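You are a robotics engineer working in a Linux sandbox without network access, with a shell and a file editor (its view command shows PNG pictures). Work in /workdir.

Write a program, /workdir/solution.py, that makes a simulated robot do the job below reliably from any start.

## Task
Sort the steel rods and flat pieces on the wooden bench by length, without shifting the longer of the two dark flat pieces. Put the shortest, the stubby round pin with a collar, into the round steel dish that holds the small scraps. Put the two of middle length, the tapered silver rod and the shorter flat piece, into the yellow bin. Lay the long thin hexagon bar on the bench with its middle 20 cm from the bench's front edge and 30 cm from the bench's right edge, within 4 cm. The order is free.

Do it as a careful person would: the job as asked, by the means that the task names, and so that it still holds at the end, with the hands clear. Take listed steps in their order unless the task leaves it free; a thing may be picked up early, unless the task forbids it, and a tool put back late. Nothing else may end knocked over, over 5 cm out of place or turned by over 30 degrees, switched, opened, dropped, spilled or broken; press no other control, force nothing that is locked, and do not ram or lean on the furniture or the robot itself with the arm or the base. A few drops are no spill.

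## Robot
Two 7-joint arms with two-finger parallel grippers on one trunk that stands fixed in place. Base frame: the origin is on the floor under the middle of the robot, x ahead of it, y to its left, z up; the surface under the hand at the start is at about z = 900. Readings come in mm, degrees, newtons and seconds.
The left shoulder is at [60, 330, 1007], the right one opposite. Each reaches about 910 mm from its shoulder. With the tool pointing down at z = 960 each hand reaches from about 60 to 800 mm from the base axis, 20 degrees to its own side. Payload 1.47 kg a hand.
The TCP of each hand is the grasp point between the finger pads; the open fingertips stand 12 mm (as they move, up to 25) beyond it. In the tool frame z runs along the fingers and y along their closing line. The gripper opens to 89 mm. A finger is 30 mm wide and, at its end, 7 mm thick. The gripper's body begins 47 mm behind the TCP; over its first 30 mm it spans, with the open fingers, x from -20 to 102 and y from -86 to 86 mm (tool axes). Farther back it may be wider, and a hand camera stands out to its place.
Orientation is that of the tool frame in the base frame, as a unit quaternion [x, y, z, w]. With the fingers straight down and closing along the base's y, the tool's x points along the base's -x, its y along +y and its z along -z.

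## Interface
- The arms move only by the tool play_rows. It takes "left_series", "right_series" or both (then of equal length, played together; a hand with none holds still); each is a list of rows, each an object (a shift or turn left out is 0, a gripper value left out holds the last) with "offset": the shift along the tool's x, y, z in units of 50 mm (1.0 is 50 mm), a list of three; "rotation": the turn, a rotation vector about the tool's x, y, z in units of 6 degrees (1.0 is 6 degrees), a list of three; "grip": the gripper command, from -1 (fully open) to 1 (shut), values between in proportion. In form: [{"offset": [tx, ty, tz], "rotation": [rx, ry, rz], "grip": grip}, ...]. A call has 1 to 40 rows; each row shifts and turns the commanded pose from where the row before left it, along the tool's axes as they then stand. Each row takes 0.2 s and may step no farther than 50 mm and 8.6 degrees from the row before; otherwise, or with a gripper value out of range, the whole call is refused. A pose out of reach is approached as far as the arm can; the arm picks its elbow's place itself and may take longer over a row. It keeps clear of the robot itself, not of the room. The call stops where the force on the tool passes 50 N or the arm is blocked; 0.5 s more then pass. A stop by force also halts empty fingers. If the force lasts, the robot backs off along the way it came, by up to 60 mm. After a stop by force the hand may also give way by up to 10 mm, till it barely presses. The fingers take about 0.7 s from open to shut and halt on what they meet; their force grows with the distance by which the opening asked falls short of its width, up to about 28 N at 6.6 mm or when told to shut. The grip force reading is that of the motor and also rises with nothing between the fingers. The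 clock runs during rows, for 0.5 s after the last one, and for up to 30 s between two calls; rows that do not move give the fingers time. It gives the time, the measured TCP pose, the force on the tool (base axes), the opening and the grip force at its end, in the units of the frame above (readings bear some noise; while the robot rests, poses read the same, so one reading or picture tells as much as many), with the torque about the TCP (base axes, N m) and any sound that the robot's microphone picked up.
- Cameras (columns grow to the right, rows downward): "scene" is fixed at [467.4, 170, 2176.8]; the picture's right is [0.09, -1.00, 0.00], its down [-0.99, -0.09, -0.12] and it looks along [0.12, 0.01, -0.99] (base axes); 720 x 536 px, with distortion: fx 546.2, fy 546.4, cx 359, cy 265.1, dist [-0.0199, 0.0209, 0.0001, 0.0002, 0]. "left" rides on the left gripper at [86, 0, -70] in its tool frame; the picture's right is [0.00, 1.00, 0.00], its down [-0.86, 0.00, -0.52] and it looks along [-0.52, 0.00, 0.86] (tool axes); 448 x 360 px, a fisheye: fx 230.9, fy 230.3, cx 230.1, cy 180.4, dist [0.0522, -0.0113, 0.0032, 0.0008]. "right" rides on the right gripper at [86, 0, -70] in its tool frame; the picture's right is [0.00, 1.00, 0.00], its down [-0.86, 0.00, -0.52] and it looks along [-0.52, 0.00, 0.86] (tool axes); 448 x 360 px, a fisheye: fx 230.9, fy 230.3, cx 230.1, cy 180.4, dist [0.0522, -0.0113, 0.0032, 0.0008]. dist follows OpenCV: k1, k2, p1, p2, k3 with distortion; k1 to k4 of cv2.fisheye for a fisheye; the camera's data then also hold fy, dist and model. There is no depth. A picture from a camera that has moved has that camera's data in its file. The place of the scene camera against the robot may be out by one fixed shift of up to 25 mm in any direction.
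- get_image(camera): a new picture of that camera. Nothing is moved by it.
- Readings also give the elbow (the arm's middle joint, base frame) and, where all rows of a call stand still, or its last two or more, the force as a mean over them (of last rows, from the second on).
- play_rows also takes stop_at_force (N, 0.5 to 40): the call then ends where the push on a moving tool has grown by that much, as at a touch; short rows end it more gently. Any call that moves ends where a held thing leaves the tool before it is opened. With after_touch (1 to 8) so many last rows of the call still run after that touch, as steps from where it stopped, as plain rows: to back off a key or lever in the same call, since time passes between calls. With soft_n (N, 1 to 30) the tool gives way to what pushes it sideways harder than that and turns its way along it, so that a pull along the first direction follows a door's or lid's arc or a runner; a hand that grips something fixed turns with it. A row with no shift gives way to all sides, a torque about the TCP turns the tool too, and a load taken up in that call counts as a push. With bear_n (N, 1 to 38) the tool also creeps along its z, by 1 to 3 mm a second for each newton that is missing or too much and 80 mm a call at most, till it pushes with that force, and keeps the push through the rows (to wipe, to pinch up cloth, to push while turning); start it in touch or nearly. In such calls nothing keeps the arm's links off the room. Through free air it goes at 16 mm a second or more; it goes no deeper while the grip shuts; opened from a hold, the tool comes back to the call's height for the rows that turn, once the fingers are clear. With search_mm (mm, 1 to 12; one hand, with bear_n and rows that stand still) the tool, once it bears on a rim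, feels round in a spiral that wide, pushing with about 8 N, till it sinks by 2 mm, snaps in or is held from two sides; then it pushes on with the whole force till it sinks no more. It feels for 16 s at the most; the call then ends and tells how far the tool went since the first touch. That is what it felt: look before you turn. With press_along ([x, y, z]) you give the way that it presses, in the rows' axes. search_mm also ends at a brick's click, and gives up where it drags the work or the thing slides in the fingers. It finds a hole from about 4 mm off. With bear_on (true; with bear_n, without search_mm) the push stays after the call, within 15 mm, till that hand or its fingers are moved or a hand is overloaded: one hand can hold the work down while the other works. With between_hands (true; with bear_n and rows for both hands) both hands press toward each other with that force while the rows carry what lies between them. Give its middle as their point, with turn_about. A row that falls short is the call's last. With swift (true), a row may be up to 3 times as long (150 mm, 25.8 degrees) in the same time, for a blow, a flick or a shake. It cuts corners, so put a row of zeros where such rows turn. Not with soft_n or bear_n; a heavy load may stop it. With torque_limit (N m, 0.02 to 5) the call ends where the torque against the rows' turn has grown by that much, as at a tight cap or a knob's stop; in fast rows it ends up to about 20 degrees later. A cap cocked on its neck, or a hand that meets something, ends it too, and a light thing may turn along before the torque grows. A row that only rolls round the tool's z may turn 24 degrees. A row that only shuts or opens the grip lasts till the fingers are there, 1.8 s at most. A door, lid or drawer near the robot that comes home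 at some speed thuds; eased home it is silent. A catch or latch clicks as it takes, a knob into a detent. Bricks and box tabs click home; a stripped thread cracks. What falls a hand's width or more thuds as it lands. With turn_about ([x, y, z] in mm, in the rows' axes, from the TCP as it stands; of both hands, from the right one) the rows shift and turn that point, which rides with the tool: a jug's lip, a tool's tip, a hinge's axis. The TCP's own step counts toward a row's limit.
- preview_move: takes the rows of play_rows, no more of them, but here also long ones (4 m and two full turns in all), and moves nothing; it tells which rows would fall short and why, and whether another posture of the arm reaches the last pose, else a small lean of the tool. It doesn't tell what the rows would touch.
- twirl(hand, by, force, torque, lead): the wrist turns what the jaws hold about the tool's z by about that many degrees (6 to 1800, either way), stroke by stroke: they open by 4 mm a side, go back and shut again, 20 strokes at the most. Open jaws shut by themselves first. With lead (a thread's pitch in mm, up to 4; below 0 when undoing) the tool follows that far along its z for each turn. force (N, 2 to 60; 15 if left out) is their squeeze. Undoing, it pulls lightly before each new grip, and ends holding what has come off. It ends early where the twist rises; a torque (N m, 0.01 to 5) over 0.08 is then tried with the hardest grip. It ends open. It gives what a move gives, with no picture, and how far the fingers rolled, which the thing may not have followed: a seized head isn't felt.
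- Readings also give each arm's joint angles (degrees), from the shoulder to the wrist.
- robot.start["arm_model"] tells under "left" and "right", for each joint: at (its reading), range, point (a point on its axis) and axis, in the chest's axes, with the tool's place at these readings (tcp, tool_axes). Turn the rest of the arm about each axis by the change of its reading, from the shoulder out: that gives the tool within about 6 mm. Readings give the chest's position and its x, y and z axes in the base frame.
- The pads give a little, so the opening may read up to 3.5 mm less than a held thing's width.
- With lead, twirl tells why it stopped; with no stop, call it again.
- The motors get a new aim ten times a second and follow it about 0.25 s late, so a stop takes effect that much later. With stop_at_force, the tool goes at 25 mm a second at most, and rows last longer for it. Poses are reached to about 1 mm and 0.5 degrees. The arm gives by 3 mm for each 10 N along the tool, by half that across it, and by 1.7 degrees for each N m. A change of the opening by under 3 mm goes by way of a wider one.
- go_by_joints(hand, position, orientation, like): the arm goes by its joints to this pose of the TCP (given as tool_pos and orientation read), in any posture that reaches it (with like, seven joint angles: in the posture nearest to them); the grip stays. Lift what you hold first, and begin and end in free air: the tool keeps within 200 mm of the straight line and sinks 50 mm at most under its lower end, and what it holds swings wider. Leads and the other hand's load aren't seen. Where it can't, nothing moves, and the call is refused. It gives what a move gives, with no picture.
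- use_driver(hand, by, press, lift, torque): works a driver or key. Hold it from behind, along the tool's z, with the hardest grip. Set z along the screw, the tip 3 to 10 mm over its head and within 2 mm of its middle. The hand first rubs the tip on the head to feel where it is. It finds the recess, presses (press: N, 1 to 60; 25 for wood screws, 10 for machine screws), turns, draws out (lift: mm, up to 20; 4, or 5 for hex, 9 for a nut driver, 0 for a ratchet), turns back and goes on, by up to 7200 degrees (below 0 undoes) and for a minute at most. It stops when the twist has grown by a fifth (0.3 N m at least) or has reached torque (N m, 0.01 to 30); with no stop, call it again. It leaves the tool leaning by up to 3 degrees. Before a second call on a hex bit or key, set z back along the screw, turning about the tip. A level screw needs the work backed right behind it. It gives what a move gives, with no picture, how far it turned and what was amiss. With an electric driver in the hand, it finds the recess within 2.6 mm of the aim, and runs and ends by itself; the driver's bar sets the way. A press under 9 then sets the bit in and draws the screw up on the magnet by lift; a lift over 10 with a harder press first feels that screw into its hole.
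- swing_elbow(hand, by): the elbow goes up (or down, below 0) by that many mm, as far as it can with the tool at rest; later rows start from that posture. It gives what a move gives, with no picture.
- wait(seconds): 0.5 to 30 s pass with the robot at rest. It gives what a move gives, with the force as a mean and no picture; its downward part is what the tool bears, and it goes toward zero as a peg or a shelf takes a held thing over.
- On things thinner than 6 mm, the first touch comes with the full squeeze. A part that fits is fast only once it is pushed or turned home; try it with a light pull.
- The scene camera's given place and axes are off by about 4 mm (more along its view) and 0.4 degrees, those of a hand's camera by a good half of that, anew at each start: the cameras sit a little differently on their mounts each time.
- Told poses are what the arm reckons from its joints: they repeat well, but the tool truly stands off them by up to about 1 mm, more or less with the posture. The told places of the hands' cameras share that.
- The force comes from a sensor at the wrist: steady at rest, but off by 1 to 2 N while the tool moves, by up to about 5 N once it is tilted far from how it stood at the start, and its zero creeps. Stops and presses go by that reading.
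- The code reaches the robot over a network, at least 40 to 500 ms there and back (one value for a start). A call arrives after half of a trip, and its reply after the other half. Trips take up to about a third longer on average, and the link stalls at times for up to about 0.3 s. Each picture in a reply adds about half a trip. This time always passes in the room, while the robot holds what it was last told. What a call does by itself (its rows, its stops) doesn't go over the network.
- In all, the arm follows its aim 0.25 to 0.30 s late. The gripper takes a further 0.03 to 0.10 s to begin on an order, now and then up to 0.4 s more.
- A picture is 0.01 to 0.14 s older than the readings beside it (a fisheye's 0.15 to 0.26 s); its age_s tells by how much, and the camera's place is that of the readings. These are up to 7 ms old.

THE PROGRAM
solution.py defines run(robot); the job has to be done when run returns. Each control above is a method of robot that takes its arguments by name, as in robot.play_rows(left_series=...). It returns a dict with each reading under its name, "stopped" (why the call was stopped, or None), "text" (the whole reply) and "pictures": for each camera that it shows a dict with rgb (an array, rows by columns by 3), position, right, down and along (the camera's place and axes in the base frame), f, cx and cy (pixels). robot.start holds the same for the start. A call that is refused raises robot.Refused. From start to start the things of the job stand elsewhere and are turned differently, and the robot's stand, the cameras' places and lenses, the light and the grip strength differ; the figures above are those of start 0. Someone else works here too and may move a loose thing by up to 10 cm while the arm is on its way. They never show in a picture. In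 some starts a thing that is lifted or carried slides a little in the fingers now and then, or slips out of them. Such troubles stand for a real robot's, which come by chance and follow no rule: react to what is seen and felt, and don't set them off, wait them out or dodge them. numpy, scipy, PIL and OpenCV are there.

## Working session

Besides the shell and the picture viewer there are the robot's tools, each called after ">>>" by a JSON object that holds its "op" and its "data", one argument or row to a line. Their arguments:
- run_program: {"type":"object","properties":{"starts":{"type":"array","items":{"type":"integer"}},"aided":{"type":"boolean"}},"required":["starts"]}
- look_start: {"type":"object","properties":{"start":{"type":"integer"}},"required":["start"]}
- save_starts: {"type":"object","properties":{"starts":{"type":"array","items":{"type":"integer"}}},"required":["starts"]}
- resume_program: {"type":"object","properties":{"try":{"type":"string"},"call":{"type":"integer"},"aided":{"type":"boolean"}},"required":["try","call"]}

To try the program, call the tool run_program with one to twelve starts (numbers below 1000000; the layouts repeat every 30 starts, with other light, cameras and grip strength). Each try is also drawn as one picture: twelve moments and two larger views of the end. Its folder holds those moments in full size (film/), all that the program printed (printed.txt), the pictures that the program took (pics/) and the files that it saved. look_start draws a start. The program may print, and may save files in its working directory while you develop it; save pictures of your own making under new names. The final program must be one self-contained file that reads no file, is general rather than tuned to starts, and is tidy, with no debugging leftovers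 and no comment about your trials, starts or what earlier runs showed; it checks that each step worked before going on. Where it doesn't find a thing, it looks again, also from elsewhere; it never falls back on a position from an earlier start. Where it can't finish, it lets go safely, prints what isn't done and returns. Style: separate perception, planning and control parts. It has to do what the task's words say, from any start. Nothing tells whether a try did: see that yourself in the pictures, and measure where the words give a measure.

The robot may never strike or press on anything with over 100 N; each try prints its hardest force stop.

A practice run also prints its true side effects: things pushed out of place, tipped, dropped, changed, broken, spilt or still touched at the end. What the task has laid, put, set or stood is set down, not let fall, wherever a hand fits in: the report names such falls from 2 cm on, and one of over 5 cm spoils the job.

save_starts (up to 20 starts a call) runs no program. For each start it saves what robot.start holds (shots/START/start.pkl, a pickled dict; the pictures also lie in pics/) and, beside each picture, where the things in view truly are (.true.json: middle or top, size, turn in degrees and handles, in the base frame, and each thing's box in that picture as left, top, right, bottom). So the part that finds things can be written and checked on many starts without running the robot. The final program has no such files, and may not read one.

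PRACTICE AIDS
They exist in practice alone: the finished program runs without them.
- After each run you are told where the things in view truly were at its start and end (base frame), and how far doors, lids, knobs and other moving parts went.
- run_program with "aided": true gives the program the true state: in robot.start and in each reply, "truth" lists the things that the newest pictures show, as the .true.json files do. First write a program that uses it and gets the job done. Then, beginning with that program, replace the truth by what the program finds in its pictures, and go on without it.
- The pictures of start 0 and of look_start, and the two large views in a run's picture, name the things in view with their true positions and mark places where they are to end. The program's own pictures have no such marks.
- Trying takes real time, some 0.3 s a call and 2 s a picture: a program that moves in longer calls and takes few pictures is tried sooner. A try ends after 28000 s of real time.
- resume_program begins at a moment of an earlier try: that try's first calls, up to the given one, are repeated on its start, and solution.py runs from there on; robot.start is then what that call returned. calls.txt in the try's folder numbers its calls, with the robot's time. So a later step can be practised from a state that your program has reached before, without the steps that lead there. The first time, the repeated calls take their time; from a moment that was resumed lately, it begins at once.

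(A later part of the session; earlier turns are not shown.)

```bash
cd /workdir; cat src/p2_plan.py
```

```text
# ======================================================================================
# Planning
# ======================================================================================

WANTED_ROOM = np.array([8.0, 15.0, 20.0, 35.0, 8.0])    # by group of spheres
TRAVEL_ROOM, EDGE_ROOM, LIFT = 30.0, 100.0, 40.0
SIDES = {"left": 1, "right": -1}
GOALS = {PIN: DISH, SHORT_FLAT: BIN, ROD: BIN, HEX_BAR: None}
NUDGE_LEAN, NUDGE_BACK, NUDGE_OUT = 8.0, 7.0, 4.0

Load = namedtuple("Load", "name hold width")            # hold: the piece's pose in the tool frame
Grasp = namedtuple("Grasp", "hover tool opening load cost")
Placing = namedtuple("Placing", "path opening way_out cost")    # path: from hovering to resting
Route = namedtuple("Route", "out across joints into")   # straight out, across by the joints, straight in
Plan = namedtuple("Plan", "side grasp final cost")      # final: goal, not a stop on the way


def close(a, b):
    distance, angle = apart(a, b)
    return distance < 14 and angle < 7


def alike(name, a, b):
    """Whether two poses of a piece offer much the same grasps."""
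    return np.linalg.norm(a[:3, 3] - b[:3, 3]) < 60 and long_axis(name, a) @ long_axis(name, b) > 0.85


def edgeways(load):
    return load.width == EDGEWAYS.width


def detour(pose, near):
    if near is None or close(pose, near):
        return 0.0
    return 0.8 + apart(pose, near)[1] / 300


def rest_pose(side):
    return tool_pose((270, 560 * SIDES[side], 1220), 40 * SIDES[side], 10)


def survey_row(x, height, tilt, variant):
    """Tool poses that hold the cameras over a line along the bench, each turned halfway from
    ahead to outward. The variants stand a little apart."""
    dx, dy = ((0, 0), (-35, 50), (-15, -50))[variant % 3]
    row = []
    for side, y in (("left", 150), ("left", 460), ("right", -150), ("right", -450)):
        eye = np.array([x + dx, y + dy, BENCH_Z + height])
        heading = bearing(eye - 330 * SIDES[side] * Y) / 2
        row.append((side, tool_pose(eye, heading, tilt) @ shift(-CAMERA_MOUNT)))
    return row


class Arm:
    """Joint model of one arm. It works with the elbow up, the third joint at zero."""

    LINK_RADII = np.array([60, 60, 60, 62, 60, 52, 46, 44, 48, 48], float)

    def __init__(self, start, side):
        model = start["arm_model"][side]
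        chest = shift(start["chest position"])
        chest[:3, :3] = np.array(start["chest axes"]).T
        self.reference = np.array(model["at"])
        self.points = carry(chest, np.array(model["point"]))
        self.axes = unit(np.array(model["axis"]) @ chest[:3, :3].T)
        tool = shift(model["tcp"])
        tool[:3, :3] = Rotation.from_matrix(np.array(model["tool_axes"]).T).as_matrix()
        self.tool = chest @ tool
        self.shoulder = self.points[0]
        self.sense = np.sign(self.axes[0, 2])

    def chain(self, joints):
        """Tool poses, joint points and joint axes for rows of joint angles."""
        moved = np.tile(np.eye(4), (len(joints), 1, 1))
        points, axes = [], []
        for point, axis, angle in zip(self.points, self.axes, np.radians(joints - self.reference).T):
            points.append(moved[:, :3, :3] @ point + moved[:, :3, 3])
            axes.append(moved[:, :3, :3] @ axis)
            cross = np.cross(np.eye(3), axis)
            step = np.tile(np.eye(4), (len(joints), 1, 1))
            step[:, :3, :3] += (np.sin(angle)[:, None, None] * cross
                                + (1 - np.cos(angle))[:, None, None] * (cross @ cross))
            step[:, :3, 3] = point - step[:, :3, :3] @ point
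            moved = moved @ step
        return moved @ self.tool, np.stack(points, axis=1), np.stack(axes, axis=1)

    def solve(self, tools):
        """Joint angles for tool poses, and whether each is reached well within the limits."""
        azimuth = bearing(tools[:, :3, 3] - 245 * tools[:, :3, 2] - self.shoulder)
        joints = np.tile([0.0, 10, 0, 85, 0, 60, 0], (len(tools), 1))
        joints[:, 0] = self.sense * azimuth
        joints[:, 6] = -self.sense * wrapped(bearing(tools[:, :3, 1]) + 90 - azimuth)
        free, busy = [0, 1, 3, 4, 5, 6], np.arange(len(tools))
        for _ in range(25):
            reached, points, axes = self.chain(joints[busy])
            twist = Rotation.from_matrix(tools[busy, :3, :3] @ reached[:, :3, :3].transpose(0, 2, 1))
            error = np.hstack([tools[busy, :3, 3] - reached[:, :3, 3], 200 * twist.as_rotvec()])
            columns = np.dstack([np.cross(axes, reached[:, None, :3, 3] - points), 200 * axes])[:, free]
            step = np.linalg.solve(columns @ columns.transpose(0, 2, 1) + 9 * np.eye(6),
                                   columns @ error[..., None])[..., 0]
            step = np.degrees(step) / np.maximum(1, np.abs(step).max(axis=1, keepdims=True) / 0.4)
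            joints[np.ix_(busy, free)] += step
            busy = busy[np.linalg.norm(error, axis=1) > 0.1]
            if not len(busy):
                break
        joints[:, 6] = wrapped(joints[:, 6])
        good = np.all((joints > [-130, -100, -1, 36, -85, -15, -160])
                      & (joints < [130, 95, 1, 165, 85, 165, 160]), axis=1)
        good[busy] = False
        return joints, good

    def links(self, joints):
        """Centres of the spheres that cover the arm from the shoulder to the wrist."""
        tools, points, _ = self.chain(joints)
        shoulder, upper, elbow, wrist = (points[:, i] for i in (1, 2, 3, 4))
        behind = tools[:, :3, 3] - 235 * tools[:, :3, 2]
        centres = [shoulder + share * (upper - shoulder) for share in (0.3, 0.6, 0.9)]
        centres += [elbow + share * (wrist - elbow) for share in (0, 0.2, 0.4, 0.6, 0.8, 1)]
        return np.stack(centres + [(wrist + behind) / 2], axis=1)


class Planner:
    """Chooses grasps, placings and routes that keep the arms clear of the layout."""

    def __init__(self, arms, layout):
        self.arms, self.layout = arms, layout
        self.failed = []        # tool poses of grasps that did not work

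    # ---- clearance -------------------------------------------------------------------

    def room(self, side, tools, joints, opening, load=None, without=(), touching=False):
        """Clearance of each group of spheres at each pose; touching frees fingers and load
        from the bench top."""
        spheres = hand_spheres(opening)
        if load is not None:
            skin = carry(load.hold, SHAPES[load.name].skin())
            spheres = np.vstack([spheres, np.c_[skin, np.zeros(len(skin)), np.full(len(skin), LOAD)]])
            without = (load.name, *without)
        arm = self.arms[side]
        centres = np.hstack([carry(tools, spheres[:, :3]), arm.links(joints)])
        radii = np.r_[spheres[:, 3], arm.LINK_RADII]
        groups = np.r_[spheres[:, 4], np.full(len(arm.LINK_RADII), LINKS)]
        height = centres[..., 2] - BENCH_Z
        if touching:
            height[:, (groups == FINGERS) | (groups == LOAD)] = np.inf
        gaps = np.minimum(self.layout.distance(centres, without, horizon=100.0), height) - radii
        return np.stack([gaps[:, groups == group].min(axis=1, initial=99.0) for group in range(5)], axis=1)

    def rate(self, side, paths, opening, load=None, without=()):
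        """Cost of each of several equally long tool paths; infinite if it cannot be done."""
        paths = np.asarray(paths)
        count, length = paths.shape[:2]
        joints, good = self.arms[side].solve(paths.reshape(-1, 4, 4))
        joints = joints.reshape(count, length, 7)
        good = good.reshape(count, length).all(axis=1) & (np.ptp(joints[..., 6], axis=1) < 90)
        costs = np.full(count, np.inf)
        if good.any():
            joints = joints[good]
            room = self.room(side, paths[good].reshape(-1, 4, 4), joints.reshape(-1, 7),
                             opening, load, without, touching=True)
            room = room.reshape(-1, length, 5).min(axis=1)
            strain = np.stack([(55 - joints[..., 3]) / 19, (np.abs(joints[..., 4]) - 25) / 40,
                               (18 - joints[..., 5]) / 18, (np.abs(joints[..., 6]) - 135) / 25],
                              axis=-1).max(axis=1)
            cost = 4 * (np.clip(1 - room / WANTED_ROOM, 0, None) ** 2).sum(axis=1)
            cost += (np.clip(strain, 0, None) ** 2).sum(axis=1)
            costs[good] = np.where(room.min(axis=1) > 0, cost, np.inf)
        return costs

    # ---- viewpoints ------------------------------------------------------------------

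    def close_views(self, place):
        """Up to three clear tool poses, well apart, from which a camera sees a place closely."""
        options = []
        for side, arm in self.arms.items():
            outward = bearing(place - arm.shoulder)
            tools = [shift((*place[:2], BENCH_Z + height)) @ turn(Z, outward + swing) @ shift(-back * X)
                     @ tool_pose((0, 0, 0), 0, 23 + np.degrees(np.arctan2(back, height))) @ shift(-CAMERA_MOUNT)
                     for swing, back, height in product((0, -30, 30), (0, 80, 160, 240), (270, 330))]
            for tool, cost in zip(tools, self.rate(side, [[tool] for tool in tools], FULL_OPENING)):
                eye = carry(tool, CAMERA_MOUNT[None])[0]
                options.append((cost + np.linalg.norm(eye - place) / 200, side, tool, eye))
        chosen = []
        for cost, side, tool, eye in sorted(options, key=lambda option: option[0]):
            if cost < 3 and all(np.linalg.norm((eye - other)[:2]) > 70 for _, _, other in chosen):
                chosen.append((side, tool, eye))
        return [(side, tool) for side, tool, _ in chosen[:3]]

    # ---- grasps ----------------------------------------------------------------------

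    def standing_pin_grasps(self, side):
        """Round the shaft, under the head, or by the head itself, from any side."""
        foot = self.layout.poses[PIN][:3, 3]
        outward = bearing(foot - self.arms[side].shoulder)
        styles = [(tilt, (tilt - 65) / 2, height, 25.0, 0.0)
                  for tilt, height in product((40, 45, 50, 55, 60, 65), (43, 55))]
        styles += [(tilt, -5 * np.sin(np.radians(tilt)), 95 + 5 * np.cos(np.radians(tilt)), 36.0, 1.0)
                   for tilt in (0, 20, 35, 45, 55, 62)]
        for tilt, ahead, height, width, cost in styles:
            relative = tool_pose((ahead, 0, height), 0, tilt)
            for swing in (0, -12, 12, -25, 25, -40, 40, -55, 55) + (-90, 90) * (tilt == 0):
                tool = shift(foot) @ turn(Z, outward + swing) @ relative
                for hover in (tool @ shift(-80 * Z), shift(75 * Z) @ tool @ shift(-25 * Z)):
                    yield Grasp(hover, tool, 58.0, Load(PIN, inverse(relative), width),
                                cost + (swing / 60) ** 2)

    def styles(self, name):
        """Ways to take a lying piece: which way the camera faces, the tool's lean along the piece
        and across it, the offset from the centre of mass, and the cost."""
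        if name == PIN:
            leans = [(1, tilt, 0) for tilt in (-30, -38, -45)] + list(product((1, -1), (0, 38, 45, 52), (0,)))
            leans += product((1, -1), (-30, -15, 0, 15, 30, 45), (-24, -12, 12, 24))
            return [(flip, tilt, roll, flip * tilt / 6 - 1, 0.5 * (tilt != 0) + abs(roll) / 8)
                    for flip, tilt, roll in leans]
        styles = []
        offsets = {SHORT_FLAT: (13, -13), ROD: (0, -8), HEX_BAR: (0,)}[name]
        for flip, tilt, offset in product((1, -1), (0, 7, -7, 14, -14, 22, -22), offsets):
            out_of_view = name == SHORT_FLAT and flip * offset < 0      # the end under the camera
            awkward = 0.3 * (flip < 0) + 0.2 * (offset != 0) if name == ROD else 0.0
            styles.append((flip, tilt, 0, offset, (tilt / 22) ** 2 + 1.5 * out_of_view + awkward))
        return styles

    def lying_grasps(self, name):
        """From above and across the piece, with the fingers as deep round it as the ground allows."""
        pose = self.layout.poses[name]
        piece = EDGEWAYS if name == SHORT_FLAT and abs(pose[2, 1]) > 0.7 else PIECES[name]
        axis, centre = long_axis(name, pose), centre_of(name, pose)
        for (flip, tilt, roll, offset, cost), (gap, shallow) in product(self.styles(name), ((13, 0), (7, 0), (7, 5))):
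            if roll and (gap, shallow) != (7, 0):
                continue
            point = centre + offset * axis
            plumb = tool_pose(point, bearing(flip * axis)) @ turn(X, roll)
            tool = plumb @ turn(Y, tilt)
            tips = slab((-15, 15), np.multiply((-1, 1), piece.width / 2 + gap + 7), [fingertip(piece.width)])
            lowest = max(point[2] - piece.depth - abs(roll) / 8, self.layout.ground(centre) + 1.5) + shallow
            tool = tool @ shift((lowest - carry(tool, tips)[:, 2].min()) / tool[2, 2] * Z)
            yield Grasp(shift(-65 * plumb[:3, 2]) @ tool, tool, piece.width + 2 * gap,
                        Load(name, inverse(tool) @ pose, piece.width), cost + shallow / 2)

    def grasps(self, side, name, near=None):
        """The possible grasps of a piece where it lies, the best first; those that start near
        a given pose are favoured."""
        standing = name == PIN and upright(self.layout.poses[PIN])
        options = list(self.standing_pin_grasps(side) if standing else self.lying_grasps(name))
        rated = []
        for opening in {grasp.opening for grasp in options}:
            batch = [grasp for grasp in options if grasp.opening == opening]
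            paths = [[*line(grasp.hover, grasp.tool, 4), shift(LIFT * Z) @ grasp.tool] for grasp in batch]
            for grasp, cost in zip(batch, self.rate(side, paths, opening)):
                if np.isfinite(cost):
                    cost += detour(grasp.hover, near) + 1.5 * sum(close(grasp.tool, tool) for tool in self.failed)
                    rated.append(grasp._replace(cost=grasp.cost + cost))
        return sorted(rated, key=lambda grasp: grasp.cost)

    # ---- placings --------------------------------------------------------------------

    def bin_paths(self, load):
        """Poses of a piece on its way into the bin. The flat piece is nearly as long as the
        bin, so it goes in one end first and is levelled inside."""
        frame = self.layout.poses[BIN]
        other = ROD if load.name == SHORT_FLAT else SHORT_FLAT
        floor = BIN_FLOOR + self.layout.inside(other, BIN) * 2 * SHAPES[other].high[2]
        end, half = SHAPES[load.name].high[[0, 2]]
        for facing in (0, 180):
            if load.name == ROD:
                for along in (0, -8, 8):
                    heights = np.r_[np.linspace(BIN_RIM + 22, floor + 22, 4), floor] + half
                    yield [frame @ shift((along, 0, z)) @ turn(Z, facing) for z in heights], abs(along) / 40
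                continue
            for sense, slope in product((-1, 1), (20, 14)):
                foot = shift((-sense * end, 0, half)) @ turn(Z, facing)
                stages = [(BIN_RIM + 20, 15, slope), (BIN_RIM - 25, 14, slope), (floor + 55, 6, slope),
                          (floor + 16, 1.5, slope), (floor + 12, 1.5, slope / 2), (floor + 12, 2, 0), (floor, 2, 0)]
                path = []
                for z, gap, angle in stages:
                    gap += 2 * half * np.sin(np.radians(angle))
                    corner = shift((sense * (BIN_INNER_END - gap), 0, z)) @ turn(Y, sense * angle)
                    path.append(frame @ corner @ foot)
                yield path, 0.4 * (sense > 0) + 0.5 * (slope < 20)

    def standing_at(self, side, load, place, swing):
        """Pose of the held pin standing at a place, with the tool pointing outward."""
        fingers = load.hold[2, :3] + 0.01 * load.hold[0, :3]
        return shift(place) @ turn(Z, bearing(place - self.arms[side].shoulder) + swing - bearing(fingers))

    def lying_at(self, load, place, yaw):
        """Pose of the held piece lying at a place, with the tool over it. The flat piece, if it
        is held edgeways, is leaned over."""
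        if edgeways(load):
            return shift(place) @ turn(Z, yaw) @ FLAT_LEANING
        if load.name != PIN:
            return shift(place + SHAPES[load.name].high[2] * Z) @ turn(Z, yaw)
        return shift(place) @ turn(Z, yaw) @ PIN_LYING @ turn(Z, -bearing(load.hold[2, :3]))

    def dish_paths(self, side, load):
        """Poses of the pin, standing or lying, on its way into the dish: in low from the front,
        because of the shelf. Where the middle is hard to reach, the pin leans back on the edge
        of its collar, or even stands short of the middle."""
        floor = self.layout.poses[DISH][:3, 3] + DISH_FLOOR * Z
        over = DISH_RIM - DISH_FLOOR + 10
        for swing in (0, -8, 8, -16, 16, -25, 25):
            outward = bearing(floor - self.arms[side].shoulder) + swing
            inward = -turn(Z, outward)[:3, 0]
            edge = shift(floor + COLLAR * inward)
            standing = inverse(edge) @ self.standing_at(side, load, floor, swing)
            ways = [(edge @ turn(np.cross(Z, inward), lean) @ standing,
                     [(max(15, short), 21), (short, 18), (short, 0)], 0.3 * lean + 0.6 * short)
                    for lean, short in ((0, 0), (5, 0), (10, 0), (10, 12), (10, 24))]
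            lying = self.lying_at(load, floor, outward + 180 * (load.hold[2, 2] < 0))
            for rest, inside, cost in [*ways, (lying, [(0, over), (0, 20), (0, 0)], 0.0)]:
                stages = [(115, over + 5), (75, over), (34, over), *inside]
                yield [shift(back * inward + up * Z) @ rest for back, up in stages], cost + (swing / 25) ** 2

    def nudges(self, side, load, resting):
        """Tool poses and strokes, as far as they can be done: the pin, leaning a little, goes out
        from the middle of the dish and pushes scraps aside with the low edge of its collar."""
        foot = (resting @ load.hold)[:3, 3]
        lean_of_tool = np.hypot(resting[0, 2], resting[1, 2])
        nudges = []
        for ahead, aside in np.array([(1, 1), (-1, -1), (1, -1), (-1, 1)]) * NUDGE_LEAN / np.sqrt(2):
            tool = resting @ turn(Y, -ahead) @ turn(Z, aside / max(lean_of_tool, 0.4))
            pin = tool @ load.hold
            way = unit(pin[:3, 2] * (1, 1, 0))
            start = shift(foot - pin[:3, 3] - NUDGE_BACK * way + 3 * Z) @ tool
            nudges.append((start, (NUDGE_BACK + NUDGE_OUT) * way))
        paths = [[shift(16 * Z) @ start, shift(stroke) @ start] for start, stroke in nudges]
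        costs = self.rate(side, paths, load.width, load)
        return [nudge for nudge, cost in zip(nudges, costs) if np.isfinite(cost)]

    def bench_paths(self, side, load, spots, near):
        """Poses of a piece that is set down on the bench top at one of the spots."""
        present = load.hold if near is None else near @ load.hold
        yaws = bearing(long_axis(load.name, present)) + np.arange(0, 360, 15 if len(spots) == 1 else 45)
        for spot, cost in spots:
            rests = [self.lying_at(load, spot, yaw) for yaw in yaws]
            rests += [self.standing_at(side, load, spot, swing) for swing in (0, -25, 25) if load.name == PIN]
            for rest in rests:
                x, y, _ = (carry(rest, SHAPES[load.name].skin()) - self.layout.corner).T
                if x.min() > 10 and y.min() > 10:
                    yield [shift(z * Z) @ rest for z in (45, 12, 0)], cost + 0.3 * (x.min() < 40)

    def free_spots(self, load, near):
        """Open places of the bench top: right under the load, and where both arms reach."""
        grid = np.array([(x, y, BENCH_Z) for x in np.arange(self.layout.corner[0] + EDGE_ROOM, 720, 40)
                         for y in np.arange(-280, 330, 40)])
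        room = self.layout.distance(grid + 10 * Z, without=(load.name,), horizon=150.0)
        reach = np.max([np.linalg.norm((grid - arm.shoulder)[:, :2], axis=1) for arm in self.arms.values()], axis=0)
        costs = (1 - room / 150) * 3 + np.clip(reach - 650, 0, None) / 60
        spots = []
        if near is not None:
            below = np.array([*middle_of(load.name, near @ load.hold)[:2], BENCH_Z])
            costs += np.linalg.norm(grid - below, axis=1) / 200
            spots.append((below, 0.0))
        return spots + [(grid[i], costs[i]) for i in np.argsort(costs)[:24]]

    def ranked(self, side, load, options, near, without=()):
        """The tool paths that can carry a load along the given paths, with costs, the best first."""
        options = [(np.array(path) @ inverse(load.hold), cost) for path, cost in options]
        costs = self.rate(side, [path for path, _ in options], load.width, load, without) if options else []
        options = [(path, cost + more + detour(path[0], near))
                   for (path, cost), more in zip(options, costs) if np.isfinite(more)]
        return sorted(options, key=lambda option: option[1])

    def in_the_open(self, load, path, cost):
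        """A placing with room round it: the fingers open wide and leave the way they fit."""
        if load.name == PIN or edgeways(load):
            opening, way = (58.0, 80) if upright(path[-1] @ load.hold) else (load.width + 14, 60)
            return Placing(path, opening, [path[-1] @ shift(-way * Z)], cost)
        return Placing(path, load.width + 20, [shift(65 * Z) @ path[-1]], cost)

    def placing(self, side, load, near=None):
        """The best way to put a held piece at its goal."""
        if load.name == HEX_BAR:
            options = self.bench_paths(side, load, [(self.layout.bar_place(), 0.0)], near)
        else:
            options = self.dish_paths(side, load) if load.name == PIN else self.bin_paths(load)
        without = [name for name in PIECES if self.layout.inside(name, BIN)]
        for path, cost in self.ranked(side, load, options, near, without):
            if GOALS[load.name] == BIN:
                return Placing(path, load.width + 8, [shift((path[0, 2, 3] - path[-1, 2, 3]) * Z) @ path[-1]], cost)
            if load.name == PIN and upright(path[-1] @ load.hold):
                return Placing(path, 58.0, path[::-1], cost + 0.4 * (4 - len(self.nudges(side, load, path[-1]))))
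            return self.in_the_open(load, path, cost)
        return None

    def stopover(self, side, load, near):
        """The best way to set a held piece down at a free spot, counting what it will cost to
        take it from there to its goal."""
        name, tried = load.name, []
        options = self.bench_paths(side, load, self.free_spots(load, near), near)
        for path, cost in self.ranked(side, load, options, near):
            pose = settled(name, path[-1] @ load.hold)
            if any(alike(name, pose, other) for _, other, _ in tried):
                continue
            self.layout.poses[name] = pose
            onward = self.direct_plan(name, self.all_grasps(name, SIDES))
            del self.layout.poses[name]
            tried.append((cost + (50 if onward is None else onward.cost), pose, self.in_the_open(load, path, cost)))
            if len(tried) == 10 or onward is not None and onward.cost < 8:
                break
        return min(tried, key=lambda entry: entry[0])[2] if tried else None

    # ---- plans -----------------------------------------------------------------------

    def all_grasps(self, name, sides, near=None):
        return {side: self.grasps(side, name, near) for side in sides}

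    def direct_plan(self, name, grasps):
        """The best hand and grasp to take a piece to its goal."""
        best = None
        for side in grasps if GOALS[name] in (None, *self.layout.poses) else ():
            placings = {}
            for grasp in grasps[side]:
                if best is not None and grasp.cost >= best.cost:
                    break
                key = grasp.load.hold.round(2).tobytes()
                if key not in placings:
                    placings[key] = self.placing(side, grasp.load)
                if placings[key] and (best is None or grasp.cost + placings[key].cost < best.cost):
                    best = Plan(side, grasp, True, grasp.cost + placings[key].cost)
        return best

    def plan(self, name, sides=tuple(SIDES), near=None):
        """The best hand and grasp to take a piece to its goal, or else to a stopover."""
        grasps = self.all_grasps(name, sides, near)
        firsts = [Plan(side, found[0], False, found[0].cost) for side, found in grasps.items() if found]
        return self.direct_plan(name, grasps) or min(firsts, key=lambda plan: plan.cost, default=None)

    # ---- routes ----------------------------------------------------------------------

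    def off_the_edge(self, side, tool, load):
        """The way of a load from near the front edge to farther over the bench, as far as it is clear."""
        wanted = self.layout.corner[0] + EDGE_ROOM - (tool @ load.hold)[0, 3]
        for step in np.arange(wanted, 10, -15):
            path = line(tool, shift(step * X) @ tool, 5)
            if self.rate(side, [path], load.width, load)[0] < 0.5:
                return path[-1:]
        return []

    def exits(self, side, tool, opening, load):
        """Short straight ways up and inward from a pose: (length, room, poses, last joints)."""
        arm = self.arms[side]
        inward = unit((arm.shoulder - tool[:3, 3]) * (1, 1, 0))
        found = []
        for up, back in product((0, 35, 70, 120, 180), (0, 50, 130)):
            poses = line(tool, shift(up * Z + back * inward) @ tool, 6)
            if back and load is not None and poses[-1, 0, 3] < self.layout.corner[0] + 40:
                continue        # a load stays over the bench
            joints, good = arm.solve(poses)
            if good[1:].all() or up + back == 0:
                room = self.room(side, poses, joints, opening, load).min(axis=1)
                found.append((np.hypot(up, back), room, poses, joints[-1]))
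        return found

    def route(self, side, start, wrist, goal, opening, load=None):
        """A clear route between two tool poses. The wrist angle tells which way round the hand
        may turn."""
        arm = self.arms[side]
        if not arm.solve(goal[None])[1][0]:
            return None
        outs, ins = (self.exits(side, end, opening, load) for end in (start, goal))
        wanted = min(TRAVEL_ROOM, outs[0][1][0] - 2, ins[0][1][0] - 2)
        best, best_room = None, min(wanted, 4.0)
        for out, into in sorted(product(outs, ins), key=lambda pair: pair[0][0] + pair[1][0]):
            room = min(out[1].min(), into[1].min())
            if room <= best_room and room < wanted:
                continue
            first = out[3].copy()
            first[6] = wrist + wrapped(first[6] - wrist)
            count = int(np.abs(into[3] - first).max() / 3) + 4
            joints = np.linspace(first, into[3], count)
            poses = arm.chain(joints)[0]
            poses[0], poses[-1] = out[2][-1], into[2][-1]
            across = self.room(side, poses, joints, opening, load).min(axis=1)
            away = np.minimum(*(np.linalg.norm(poses[:, :3, 3] - end[:3, 3], axis=1) for end in (start, goal)))
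            shortfall = np.minimum(wanted + away / 5, TRAVEL_ROOM) - across
            room = min(room, wanted - shortfall.max())
            route = Route(out[2], poses, joints, into[2][::-1])
            if room >= wanted:
                return route
            if room > best_room:
                best, best_room = route, room
        return best
```

```bash
cd /workdir; cat src/p4_job.py; cat dev/shim.py; cat dev/brief.sh
```

```text
# ======================================================================================
# The job
# ======================================================================================

MOST_ROUNDS, MOST_TRIES, MOST_REGRASPS = 60, 12, 2
TOUCH, BUMP = 2.5, 4.0      # newtons: setting a piece down, meeting something unforeseen


class Job:
    """Looks the bench over, then moves piece after piece and checks each step."""

    def __init__(self, robot):
        self.robot = robot
        self.layout = Layout()
        self.sight = Sight(self.layout)
        self.planner = Planner({side: Arm(robot.start, side) for side in SIDES}, self.layout)
        self.hands = {side: Hand(robot, side) for side in SIDES}
        self.places = {}        # where each piece was last seen or held
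        self.doubted = {}       # where a close view failed to show a piece
        self.fallen = set()     # pieces that slipped and have not been set down since
        self.tries, self.regrasps = Counter(), Counter()

    # ---- getting about and looking ---------------------------------------------------

    def route(self, hand, goal):
        return self.planner.route(hand.side, hand.aim, hand.joints[6], goal, hand.width, hand.load)

    def travel(self, hand, goal):
        route = self.route(hand, goal)
        if route is None:
            raise Setback(f"the {hand.side} hand has no clear way")
        hand.follow(route)

    def park(self, hand):
        if not close(hand.aim, rest_pose(hand.side)):
            self.travel(hand, rest_pose(hand.side))

    def get_clear(self, hand):
        """Where an empty hand is hemmed in, draw it gently back the way its fingers point."""
        for _ in range(3):
            if close(hand.aim, rest_pose(hand.side)) or self.route(hand, rest_pose(hand.side)) is not None:
                return
            hand.feel([hand.aim @ shift(-40 * Z)], BUMP)

    def take_turn(self, side):
        """Clear the way for one hand."""
        for hand in self.hands.values():
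            if hand.side != side:
                self.park(hand)
        return self.hands[side]

    def unfold(self):
        for side in sorted(SIDES, key=lambda side: -SIDES[side] * self.hands[side].pose[1, 3]):
            pose = rest_pose(side)
            self.hands[side].swing(pose, self.planner.arms[side].solve(pose[None])[0][0])

    def view(self, hand):
        return self.sight.view(hand.picture(), hand.side, hand.pose, hand.width)

    def views(self, viewpoints):
        """Pictures from those viewpoints that can be reached; the hand that is out goes first."""
        parked = {side: close(hand.aim, rest_pose(side)) for side, hand in self.hands.items()}
        views = []
        for side, pose in sorted(viewpoints, key=lambda viewpoint: (parked[viewpoint[0]], viewpoint[0])):
            hand = self.take_turn(side)
            route = self.route(hand, pose)
            if route is not None:
                hand.follow(route)
                hand.grip(FULL_OPENING)
                views.append(self.view(hand))
        return views

    def survey(self, variant, focus):
        """Look over the whole bench, each variant from other places, and closely where the piece
        in focus and any missing ones last were."""
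        views, viewpoints = [], []
        if self.layout.corner is None:
            views = self.views(survey_row(400, 400, 25, variant))
            if not self.sight.find_bench(views):
                raise Setback("the edges of the bench were not seen")
        front = self.layout.corner[0]
        if not views or front > 270:
            viewpoints += survey_row(front + 200, 380, 25, variant)
        viewpoints += survey_row(front + 395, 320, 40, variant)
        for name, place in self.places.items():
            if name == focus or name not in self.layout.poses:
                viewpoints += self.planner.close_views(place)
        self.sight.survey(views + self.views(viewpoints))
        self.places.update({name: middle_of(name, pose) for name, pose in self.layout.poses.items()})

    def still_there(self, hand, name):
        """Whether a piece is seen where it should be. A survey that has found it unmoved since
        overrules a close view that fails again."""
        if self.sight.confirm(self.view(hand), name):
            return True
        earlier, self.doubted[name] = self.doubted.get(name), middle_of(name, self.layout.poses[name])
        return earlier is not None and np.linalg.norm(earlier - self.doubted[name]) < 9

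    # ---- picking up ------------------------------------------------------------------

    def hover(self, hand, plan):
        """Hover over a piece until a fresh look agrees with the plan."""
        name = plan.grasp.load.name
        for _ in range(4):
            self.travel(hand, plan.grasp.hover)
            hand.grip(plan.grasp.opening)
            if not self.still_there(hand, name):
                raise Setback(f"the {name} is not where it was")
            plan = self.planner.plan(name, [hand.side], near=hand.aim)
            if plan is None:
                break
            if close(plan.grasp.hover, hand.aim):
                return plan
        raise Setback(f"no grasp of the {name} was found")

    def grasp(self, hand, grasp):
        """Reach round a piece and shut the fingers on it."""
        name = grasp.load.name
        hand.grip(grasp.opening)
        hand.tare()
        if not hand.feel([grasp.hover, grasp.tool], BUMP) and self.still_there(hand, name):
            hand.grip(0.0)
            if abs(hand.width - grasp.load.width) < GRIP_TOLERANCE:
                hand.load = grasp.load
                del self.layout.poses[name]
                return
            hand.grip(grasp.opening)
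        self.planner.failed.append(grasp.tool)
        hand.move([grasp.hover], pace=12.0)
        raise Setback(f"the {name} was not met as planned")

    def lift(self, hand):
        """Raise the load a little and make sure that it hangs freely, balanced and deep enough."""
        planned, gripped = hand.load, hand.width
        name, piece = planned.name, PIECES[planned.name]
        hand.move([shift(LIFT * Z) @ hand.aim], pace=8.0)
        hand.load = self.sight.in_hand(self.view(hand), planned)
        centre = centre_of(name, hand.pose @ hand.load.hold) - hand.pose[:3, 3]
        torque = piece.weight * np.linalg.norm(hand.lever() - centre[:2]) / 1000
        balanced = 0.65 < hand.weight() / piece.weight < 1.5 and torque < 0.2
        slide, swing = apart(hand.load.hold, planned.hold)
        firm = gripped - hand.width < 1.5 and (swing < 6 if name == PIN else slide < 8)
        if not (balanced and firm) and self.regrasps[name] < MOST_REGRASPS:
            self.regrasps[name] += 1
            raise Setback(f"the {name} does not sit well in the fingers")
        hand.move(self.planner.off_the_edge(hand.side, hand.aim, hand.load))

    # ---- setting down ----------------------------------------------------------------

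    def bring(self, hand, final):
        """Carry the load until a fresh look agrees with the placing that was planned."""
        name, choose = hand.load.name, self.planner.placing if final else self.planner.stopover
        placing = choose(hand.side, hand.load, hand.aim)
        for _ in range(4):
            if placing is None:
                break
            self.travel(hand, placing.path[0])
            view = self.view(hand)
            hand.load = self.sight.in_hand(view, hand.load)
            if final and GOALS[name] is not None and not self.sight.in_place(view, GOALS[name], hand.load):
                raise Setback(f"the {GOALS[name]} is not where it was")
            placing = choose(hand.side, hand.load, hand.aim)
            if placing is not None and close(placing.path[0], hand.aim):
                return placing
        raise Setback(f"there is no way to set the {name} down as planned")

    def touch_down(self, hand, rest):
        """Lower the load until it touches; how far above its planned rest that happened."""
        if not hand.feel([shift(-22 * Z) @ rest], TOUCH, pace=1.5):
            raise Setback(f"the {hand.load.name} found nothing to rest on")
        return hand.pose[2, 3] - rest[2, 3]

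    def unload(self, hand):
        """Go on down from a touch until all the weight is borne. If one end of the load has
        touched first, it levels itself between the pads."""
        for _ in range(8):
            if hand.weight() < 1.0:
                break
            hand.move([shift(-1.5 * Z) @ hand.aim])

    def seat_pin(self, hand, rest):
        """Stand the pin on the floor of the dish. While it meets scraps instead, which it might
        topple from, ease them aside."""
        above = shift(16 * Z)
        for _ in range(2):
            if self.touch_down(hand, rest) < 4:
                return
            for start, stroke in self.planner.nudges(hand.side, hand.load, rest):
                hand.move([above @ rest, above @ start], pace=8.0, spin=3.0)
                self.touch_down(hand, start)
                raised = shift(1.0 * Z) @ hand.aim
                hand.move([raised], pace=2.0)
                hand.feel([shift(stroke) @ raised], BUMP, pace=2.0)
                hand.move([above @ raised], pace=8.0)
            hand.move([above @ rest], pace=8.0, spin=3.0)
        self.touch_down(hand, rest)

    def release(self, hand, opening):
        """Open the fingers, at first only a little, and note where the piece is left."""
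        (name, hold, _), hand.load = hand.load, None
        self.sight.note(name, settled(name, hand.pose @ hold))
        self.places[name] = middle_of(name, self.layout.poses[name])
        self.fallen.discard(name)
        hand.grip(hand.width + 4)
        hand.grip(opening)

    def set_down(self, hand, placing, final, last_try=False):
        """Lower the load along a placing and let go; False, drawn back, if something is in its way.
        Low in the bin, it may come to rest on what lies there."""
        name, (*way_in, rest) = hand.load.name, placing.path
        hand.move(way_in[:1])
        if hand.feel(way_in[1:], BUMP):
            low = final and GOALS[name] == BIN and (hand.pose @ hand.load.hold)[2, 3] < BENCH_Z + 55
            if not (low and (name == ROD or last_try)):
                nearest = int(np.argmin([apart(pose, hand.pose)[0] for pose in way_in]))
                hand.move([shift(8 * Z) @ hand.aim, *way_in[:max(nearest, 1)][::-1]], pace=10.0)
                return False
        elif final and name == PIN and upright(rest @ hand.load.hold):
            self.seat_pin(hand, rest)
        else:
            self.touch_down(hand, rest)
            self.unload(hand)
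        self.release(hand, placing.opening)
        hand.move(placing.way_out, pace=12.0)
        if not self.still_there(hand, name):
            raise Setback(f"the {name} is not seen as it was set down")
        return True

    def move_piece(self, plan):
        hand = self.take_turn(plan.side)
        plan = self.hover(hand, plan)
        self.grasp(hand, plan.grasp)
        self.lift(hand)
        for last_try in (False, False, True):
            if self.set_down(hand, self.bring(hand, plan.final), plan.final, last_try):
                return
        raise Setback(f"something is in the way of the {hand.load.name}")

    def let_go(self, hand):
        """Free a hand: set its load down at a free spot, or else right where it is."""
        if hand.holds():
            try:
                self.set_down(hand, self.bring(hand, False), False)
            except Setback as setback:
                print(f"Note: {setback}.")
        if hand.holds():
            hand.feel([shift((BENCH_Z - hand.pose[2, 3]) * Z) @ hand.aim], TOUCH, pace=3.0)
            self.unload(hand)
            self.release(hand, hand.width + 14)
        if hand.load is not None:
            (name, hold, width), hand.load = hand.load, None
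            self.places[name] = middle_of(name, hand.pose @ hold)
            self.fallen.add(name)
            hand.grip(width)
        self.get_clear(hand)

    # ---- the whole -------------------------------------------------------------------

    def left_to_do(self):
        return [name for name in GOALS if not self.layout.sorted(name)]

    def next_plan(self):
        """The first piece that is easily taken to its goal, or else the least awkward move. The
        flat piece goes into the bin before the rod if it can. What fell is set down anew."""
        plans = []
        for name in GOALS:
            wanted = name in self.fallen or not self.layout.sorted(name)
            known = name in self.layout.poses and GOALS[name] in (None, *self.layout.poses)
            plan = self.planner.plan(name) if wanted and known and self.tries[name] < MOST_TRIES else None
            if plan is not None:
                early = name == ROD and not self.layout.sorted(SHORT_FLAT)
                plans.append((plan.cost + 20 * early + 40 * (not plan.final), plan))
                if plans[-1][0] < 6:
                    break
        return min(plans, key=lambda entry: entry[0])[1] if plans else None

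    def work(self):
        """Move pieces while the layout is known; survey at first, after a setback and at the end."""
        informed, focus, surveys = False, None, 0
        for variant in range(MOST_ROUNDS):
            try:
                plan = self.next_plan() if informed else None
                if plan is not None:
                    focus, surveys = plan.grasp.load.name, 0
                    self.tries[focus] += 1
                    self.move_piece(plan)
                    focus = None
                elif surveys < (4 if self.left_to_do() or not informed else 1):
                    surveys += 1
                    for hand in self.hands.values():
                        self.let_go(hand)
                    self.survey(variant, focus)
                    informed = True
                else:
                    return
            except Setback as setback:
                print(f"Looking again: {setback}.")
                informed = False

    def finish(self):
        for hand in self.hands.values():
            try:
                self.let_go(hand)
                self.park(hand)
            except (Setback, self.robot.Refused) as trouble:
                print(f"The {hand.side} hand stays where it is: {trouble}.")
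        for name in GOALS:
            if not self.layout.sorted(name):
                print(f"Not done: the {name} was not seen at its goal.")
            elif name in self.fallen:
                print(f"Not done properly: the {name} fell to its goal and could not be taken up again.")
            else:
                print(f"Done: the {name} is at its goal.")


def run(robot):
    job = Job(robot)
    try:
        job.unfold()
        job.work()
    except (Setback, robot.Refused) as trouble:
        print(f"Giving up: {trouble}.")
    job.finish()
"""Development harness: loads the parts, logs calls and pictures; truth (if given) is only reported."""
import sys,pickle,time,traceback; sys.path.insert(0,'/workdir/dev')
import numpy as np
from offline import load_src,NAMES,true_pose
np.set_printoptions(suppress=True,precision=1,linewidth=170)

import builtins
def print(*a,**k):
    k.pop('file',None)
    with open('trace.txt','a') as f: builtins.print(*a,file=f,**k)
def both(*a):
    print(*a); builtins.print(*a)

class Spy:
    def __init__(s,robot): s.r=robot; s.start=dict(robot.start); s.start.setdefault('arm_model',pickle.load(open('/workdir/shots/10/start.pkl','rb'))['arm_model']); s.Refused=robot.Refused; s.truth={}; s.n=0; s.last=robot.start
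    def __getattr__(s,name):
        f=getattr(s.r,name)
        def call(**k):
            s.n+=1
            try: r=f(**k)
            except s.Refused as e:
                print(f"  #{s.n} REFUSED {name}",e); raise
            moved=[]
            for t in r.get('truth') or []:
                if t['name']=='steel offcut':
                    key=t['name']+str(min(range(4),key=lambda i:np.linalg.norm(np.subtract(s.truth['steel offcut%d'%i]['centre'],t['centre'])) if 'steel offcut%d'%i in s.truth else 22))
                    t=dict(t,name=key)
                o=s.truth.get(t['name'])
                if o and 'centre' in t and np.linalg.norm(np.subtract(o['centre'],t['centre']))>3: moved.append(f"{t['name']}->{t['centre']} {t['yaw']} {t['tilt']}")
                s.truth[t['name']]=t
            if name=='get_image':
                r['pictures'][k['camera']]['truth']={t['name']:t for t in r.get('truth') or []}; r['pictures'][k['camera']]['call']=s.n; r['pictures'][k['camera']]['things']=r.get('truth')
                print(f"  #{s.n} picture {k['camera']}",*moved)
            else:
                s.last=r; h=k.get('hand') or ('left' if 'left_series' in k else 'right' if 'right_series' in k else s.h); s.h=h
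                rows=k.get(h+'_series',[]); extra={a:b for a,b in k.items() if a in('stop_at_force','by','bear_n')}
                print(f"  #{s.n} t{r['t']} {name[:5]} {h[0]} n{len(rows)} {extra or ''} p{r[h+'_tool_pos']} w{r[h+'_width']} F{r[h+'_ft_force']} q{np.round(r[h+'_joint angles']).astype(int)}",(r['stopped'] or '')[:110],*moved,*[v for a,v in r.items() if 'sound' in a or 'hear' in a])
            return r
        return call

def make(prepare=None):
    g=load_src('p0_model','p1_perception','p2_plan','p3_control','p4_job'); log=[]; g['print']=both
    V=g['View']; init=V.__init__
    def keep(s,*a): init(s,*a); s.args=a
    V.__init__=keep
    S=g['Sight']; fits=[]; _fit=g['fit']
    def spy_fit(*a,**k):
        m=_fit(*a,**k); fits.append((m.pose,m.support,m.length)); return m
    g['fit']=spy_fit
    def wrap(name):
        f=getattr(S,name)
        def call(s,views,*a):
            vs=views if isinstance(views,list) else [views]; t=time.process_time(); fits.clear()
            entry={'what':name,'views':[v.args for v in vs],'args':[tuple(x) if isinstance(x,tuple) else x for x in a],'before':dict(s.layout.poses),'corner':s.layout.corner,'mount':{k:list(v) for k,v in s.mount_errors.items()},'clutter':None}
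            r=f(s,views,*a); entry['after']=dict(s.layout.poses); entry['result']=tuple(r) if isinstance(r,tuple) else r; log.append(entry)
            if name=='survey' and s.layout.clutter is not None: entry['clutter']=s.layout.clutter[2]<=0
            report(g,s.layout,entry,time.process_time()-t,len(log)-1,fits)
            return r
        setattr(S,name,call)
    for n in ('find_bench','survey','in_place','confirm','in_hand'): wrap(n)
    J=g['Job']; mp=J.move_piece
    def move_piece(s,plan):
        both('PLAN',plan.grasp.load.name,plan.side,'final' if plan.final else 'RELAY',round(plan.cost,2),'tilt',round(np.degrees(np.arccos(min(1,-plan.grasp.tool[2,2]))))); return mp(s,plan)
    J.move_piece=move_piece
    H=g['Hand']; lv=H.lever
    def lever(s):
        r=lv(s); c=g['carry'](s.pose@s.load.hold,g['PIECES'][s.load.name].centre[None])[0]-s.pose[:3,3]
        print(f'    weight {s.weight():.2f} lever {r} expected {c[:2]}'); return r
    H.lever=lever
    td=J.touch_down
    def touch_down(s,*a):
        r=td(s,*a); print(f'    touch {r:.1f}'); return r
    J.touch_down=touch_down
    if prepare: prepare(g)
    def run(robot):
        try: g['run'](Spy(robot))
        except Exception: both(traceback.format_exc())
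        pickle.dump(log,open('log.pkl','wb'))
    return run

def report(g,layout,entry,seconds,index,fits):
    T={}
    for v in entry['views']: T.update(v[0].get('truth',{}))
    T={NAMES[n]:true_pose(g,t) for n,t in T.items() if n in NAMES}
    mid=g['middle_of']
    def sup(p):
        near=[f for f in fits if g['apart'](f[0],p)[0]<6 and g['apart'](f[0],p)[1]<4]
        return f" s{max(f[1] for f in near):.2f}" if near else ''
    def say(n,p):
        return f"{n[:7]} {mid(n,p).round()} {g['bearing'](g['long_axis'](n,p)):.0f}/{np.degrees(np.arccos(min(1,p[2,2]))):.0f}"+sup(p)+(f" err{mid(n,p)-mid(n,T[n])}" if n in T else '')
    head=f"    [{index}] {entry['what']} {seconds:.1f}s"
    if entry['what']=='find_bench': print(head,layout.corner)
    elif entry['what']=='in_hand': print(head,entry['result'][1][:3,3],'was',entry['args'][0][1][:3,3],say(entry['result'][0],entry['views'][0][2]@entry['result'][1]))
    elif entry['what']=='survey':
        print(head,len(entry['views']),'views; MISSING',[n for n in g['POSTURES'] if n not in layout.poses])
        for n,p in layout.poses.items(): print('       ',say(n,p))
    else:
        n=entry['args'][0]; print(head,entry['result'],say(n,layout.poses[n]) if n in layout.poses else n+' GONE')
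#!/bin/bash
/workdir/dev/tr.sh $1 ${2:-190} | grep -vE "^  #[0-9]+ (t[0-9.]+ (go_by|play_) [lr] n[0-9]+  p[^q]*q\[[^]]*\] *$|picture [a-z]* *$)"
```

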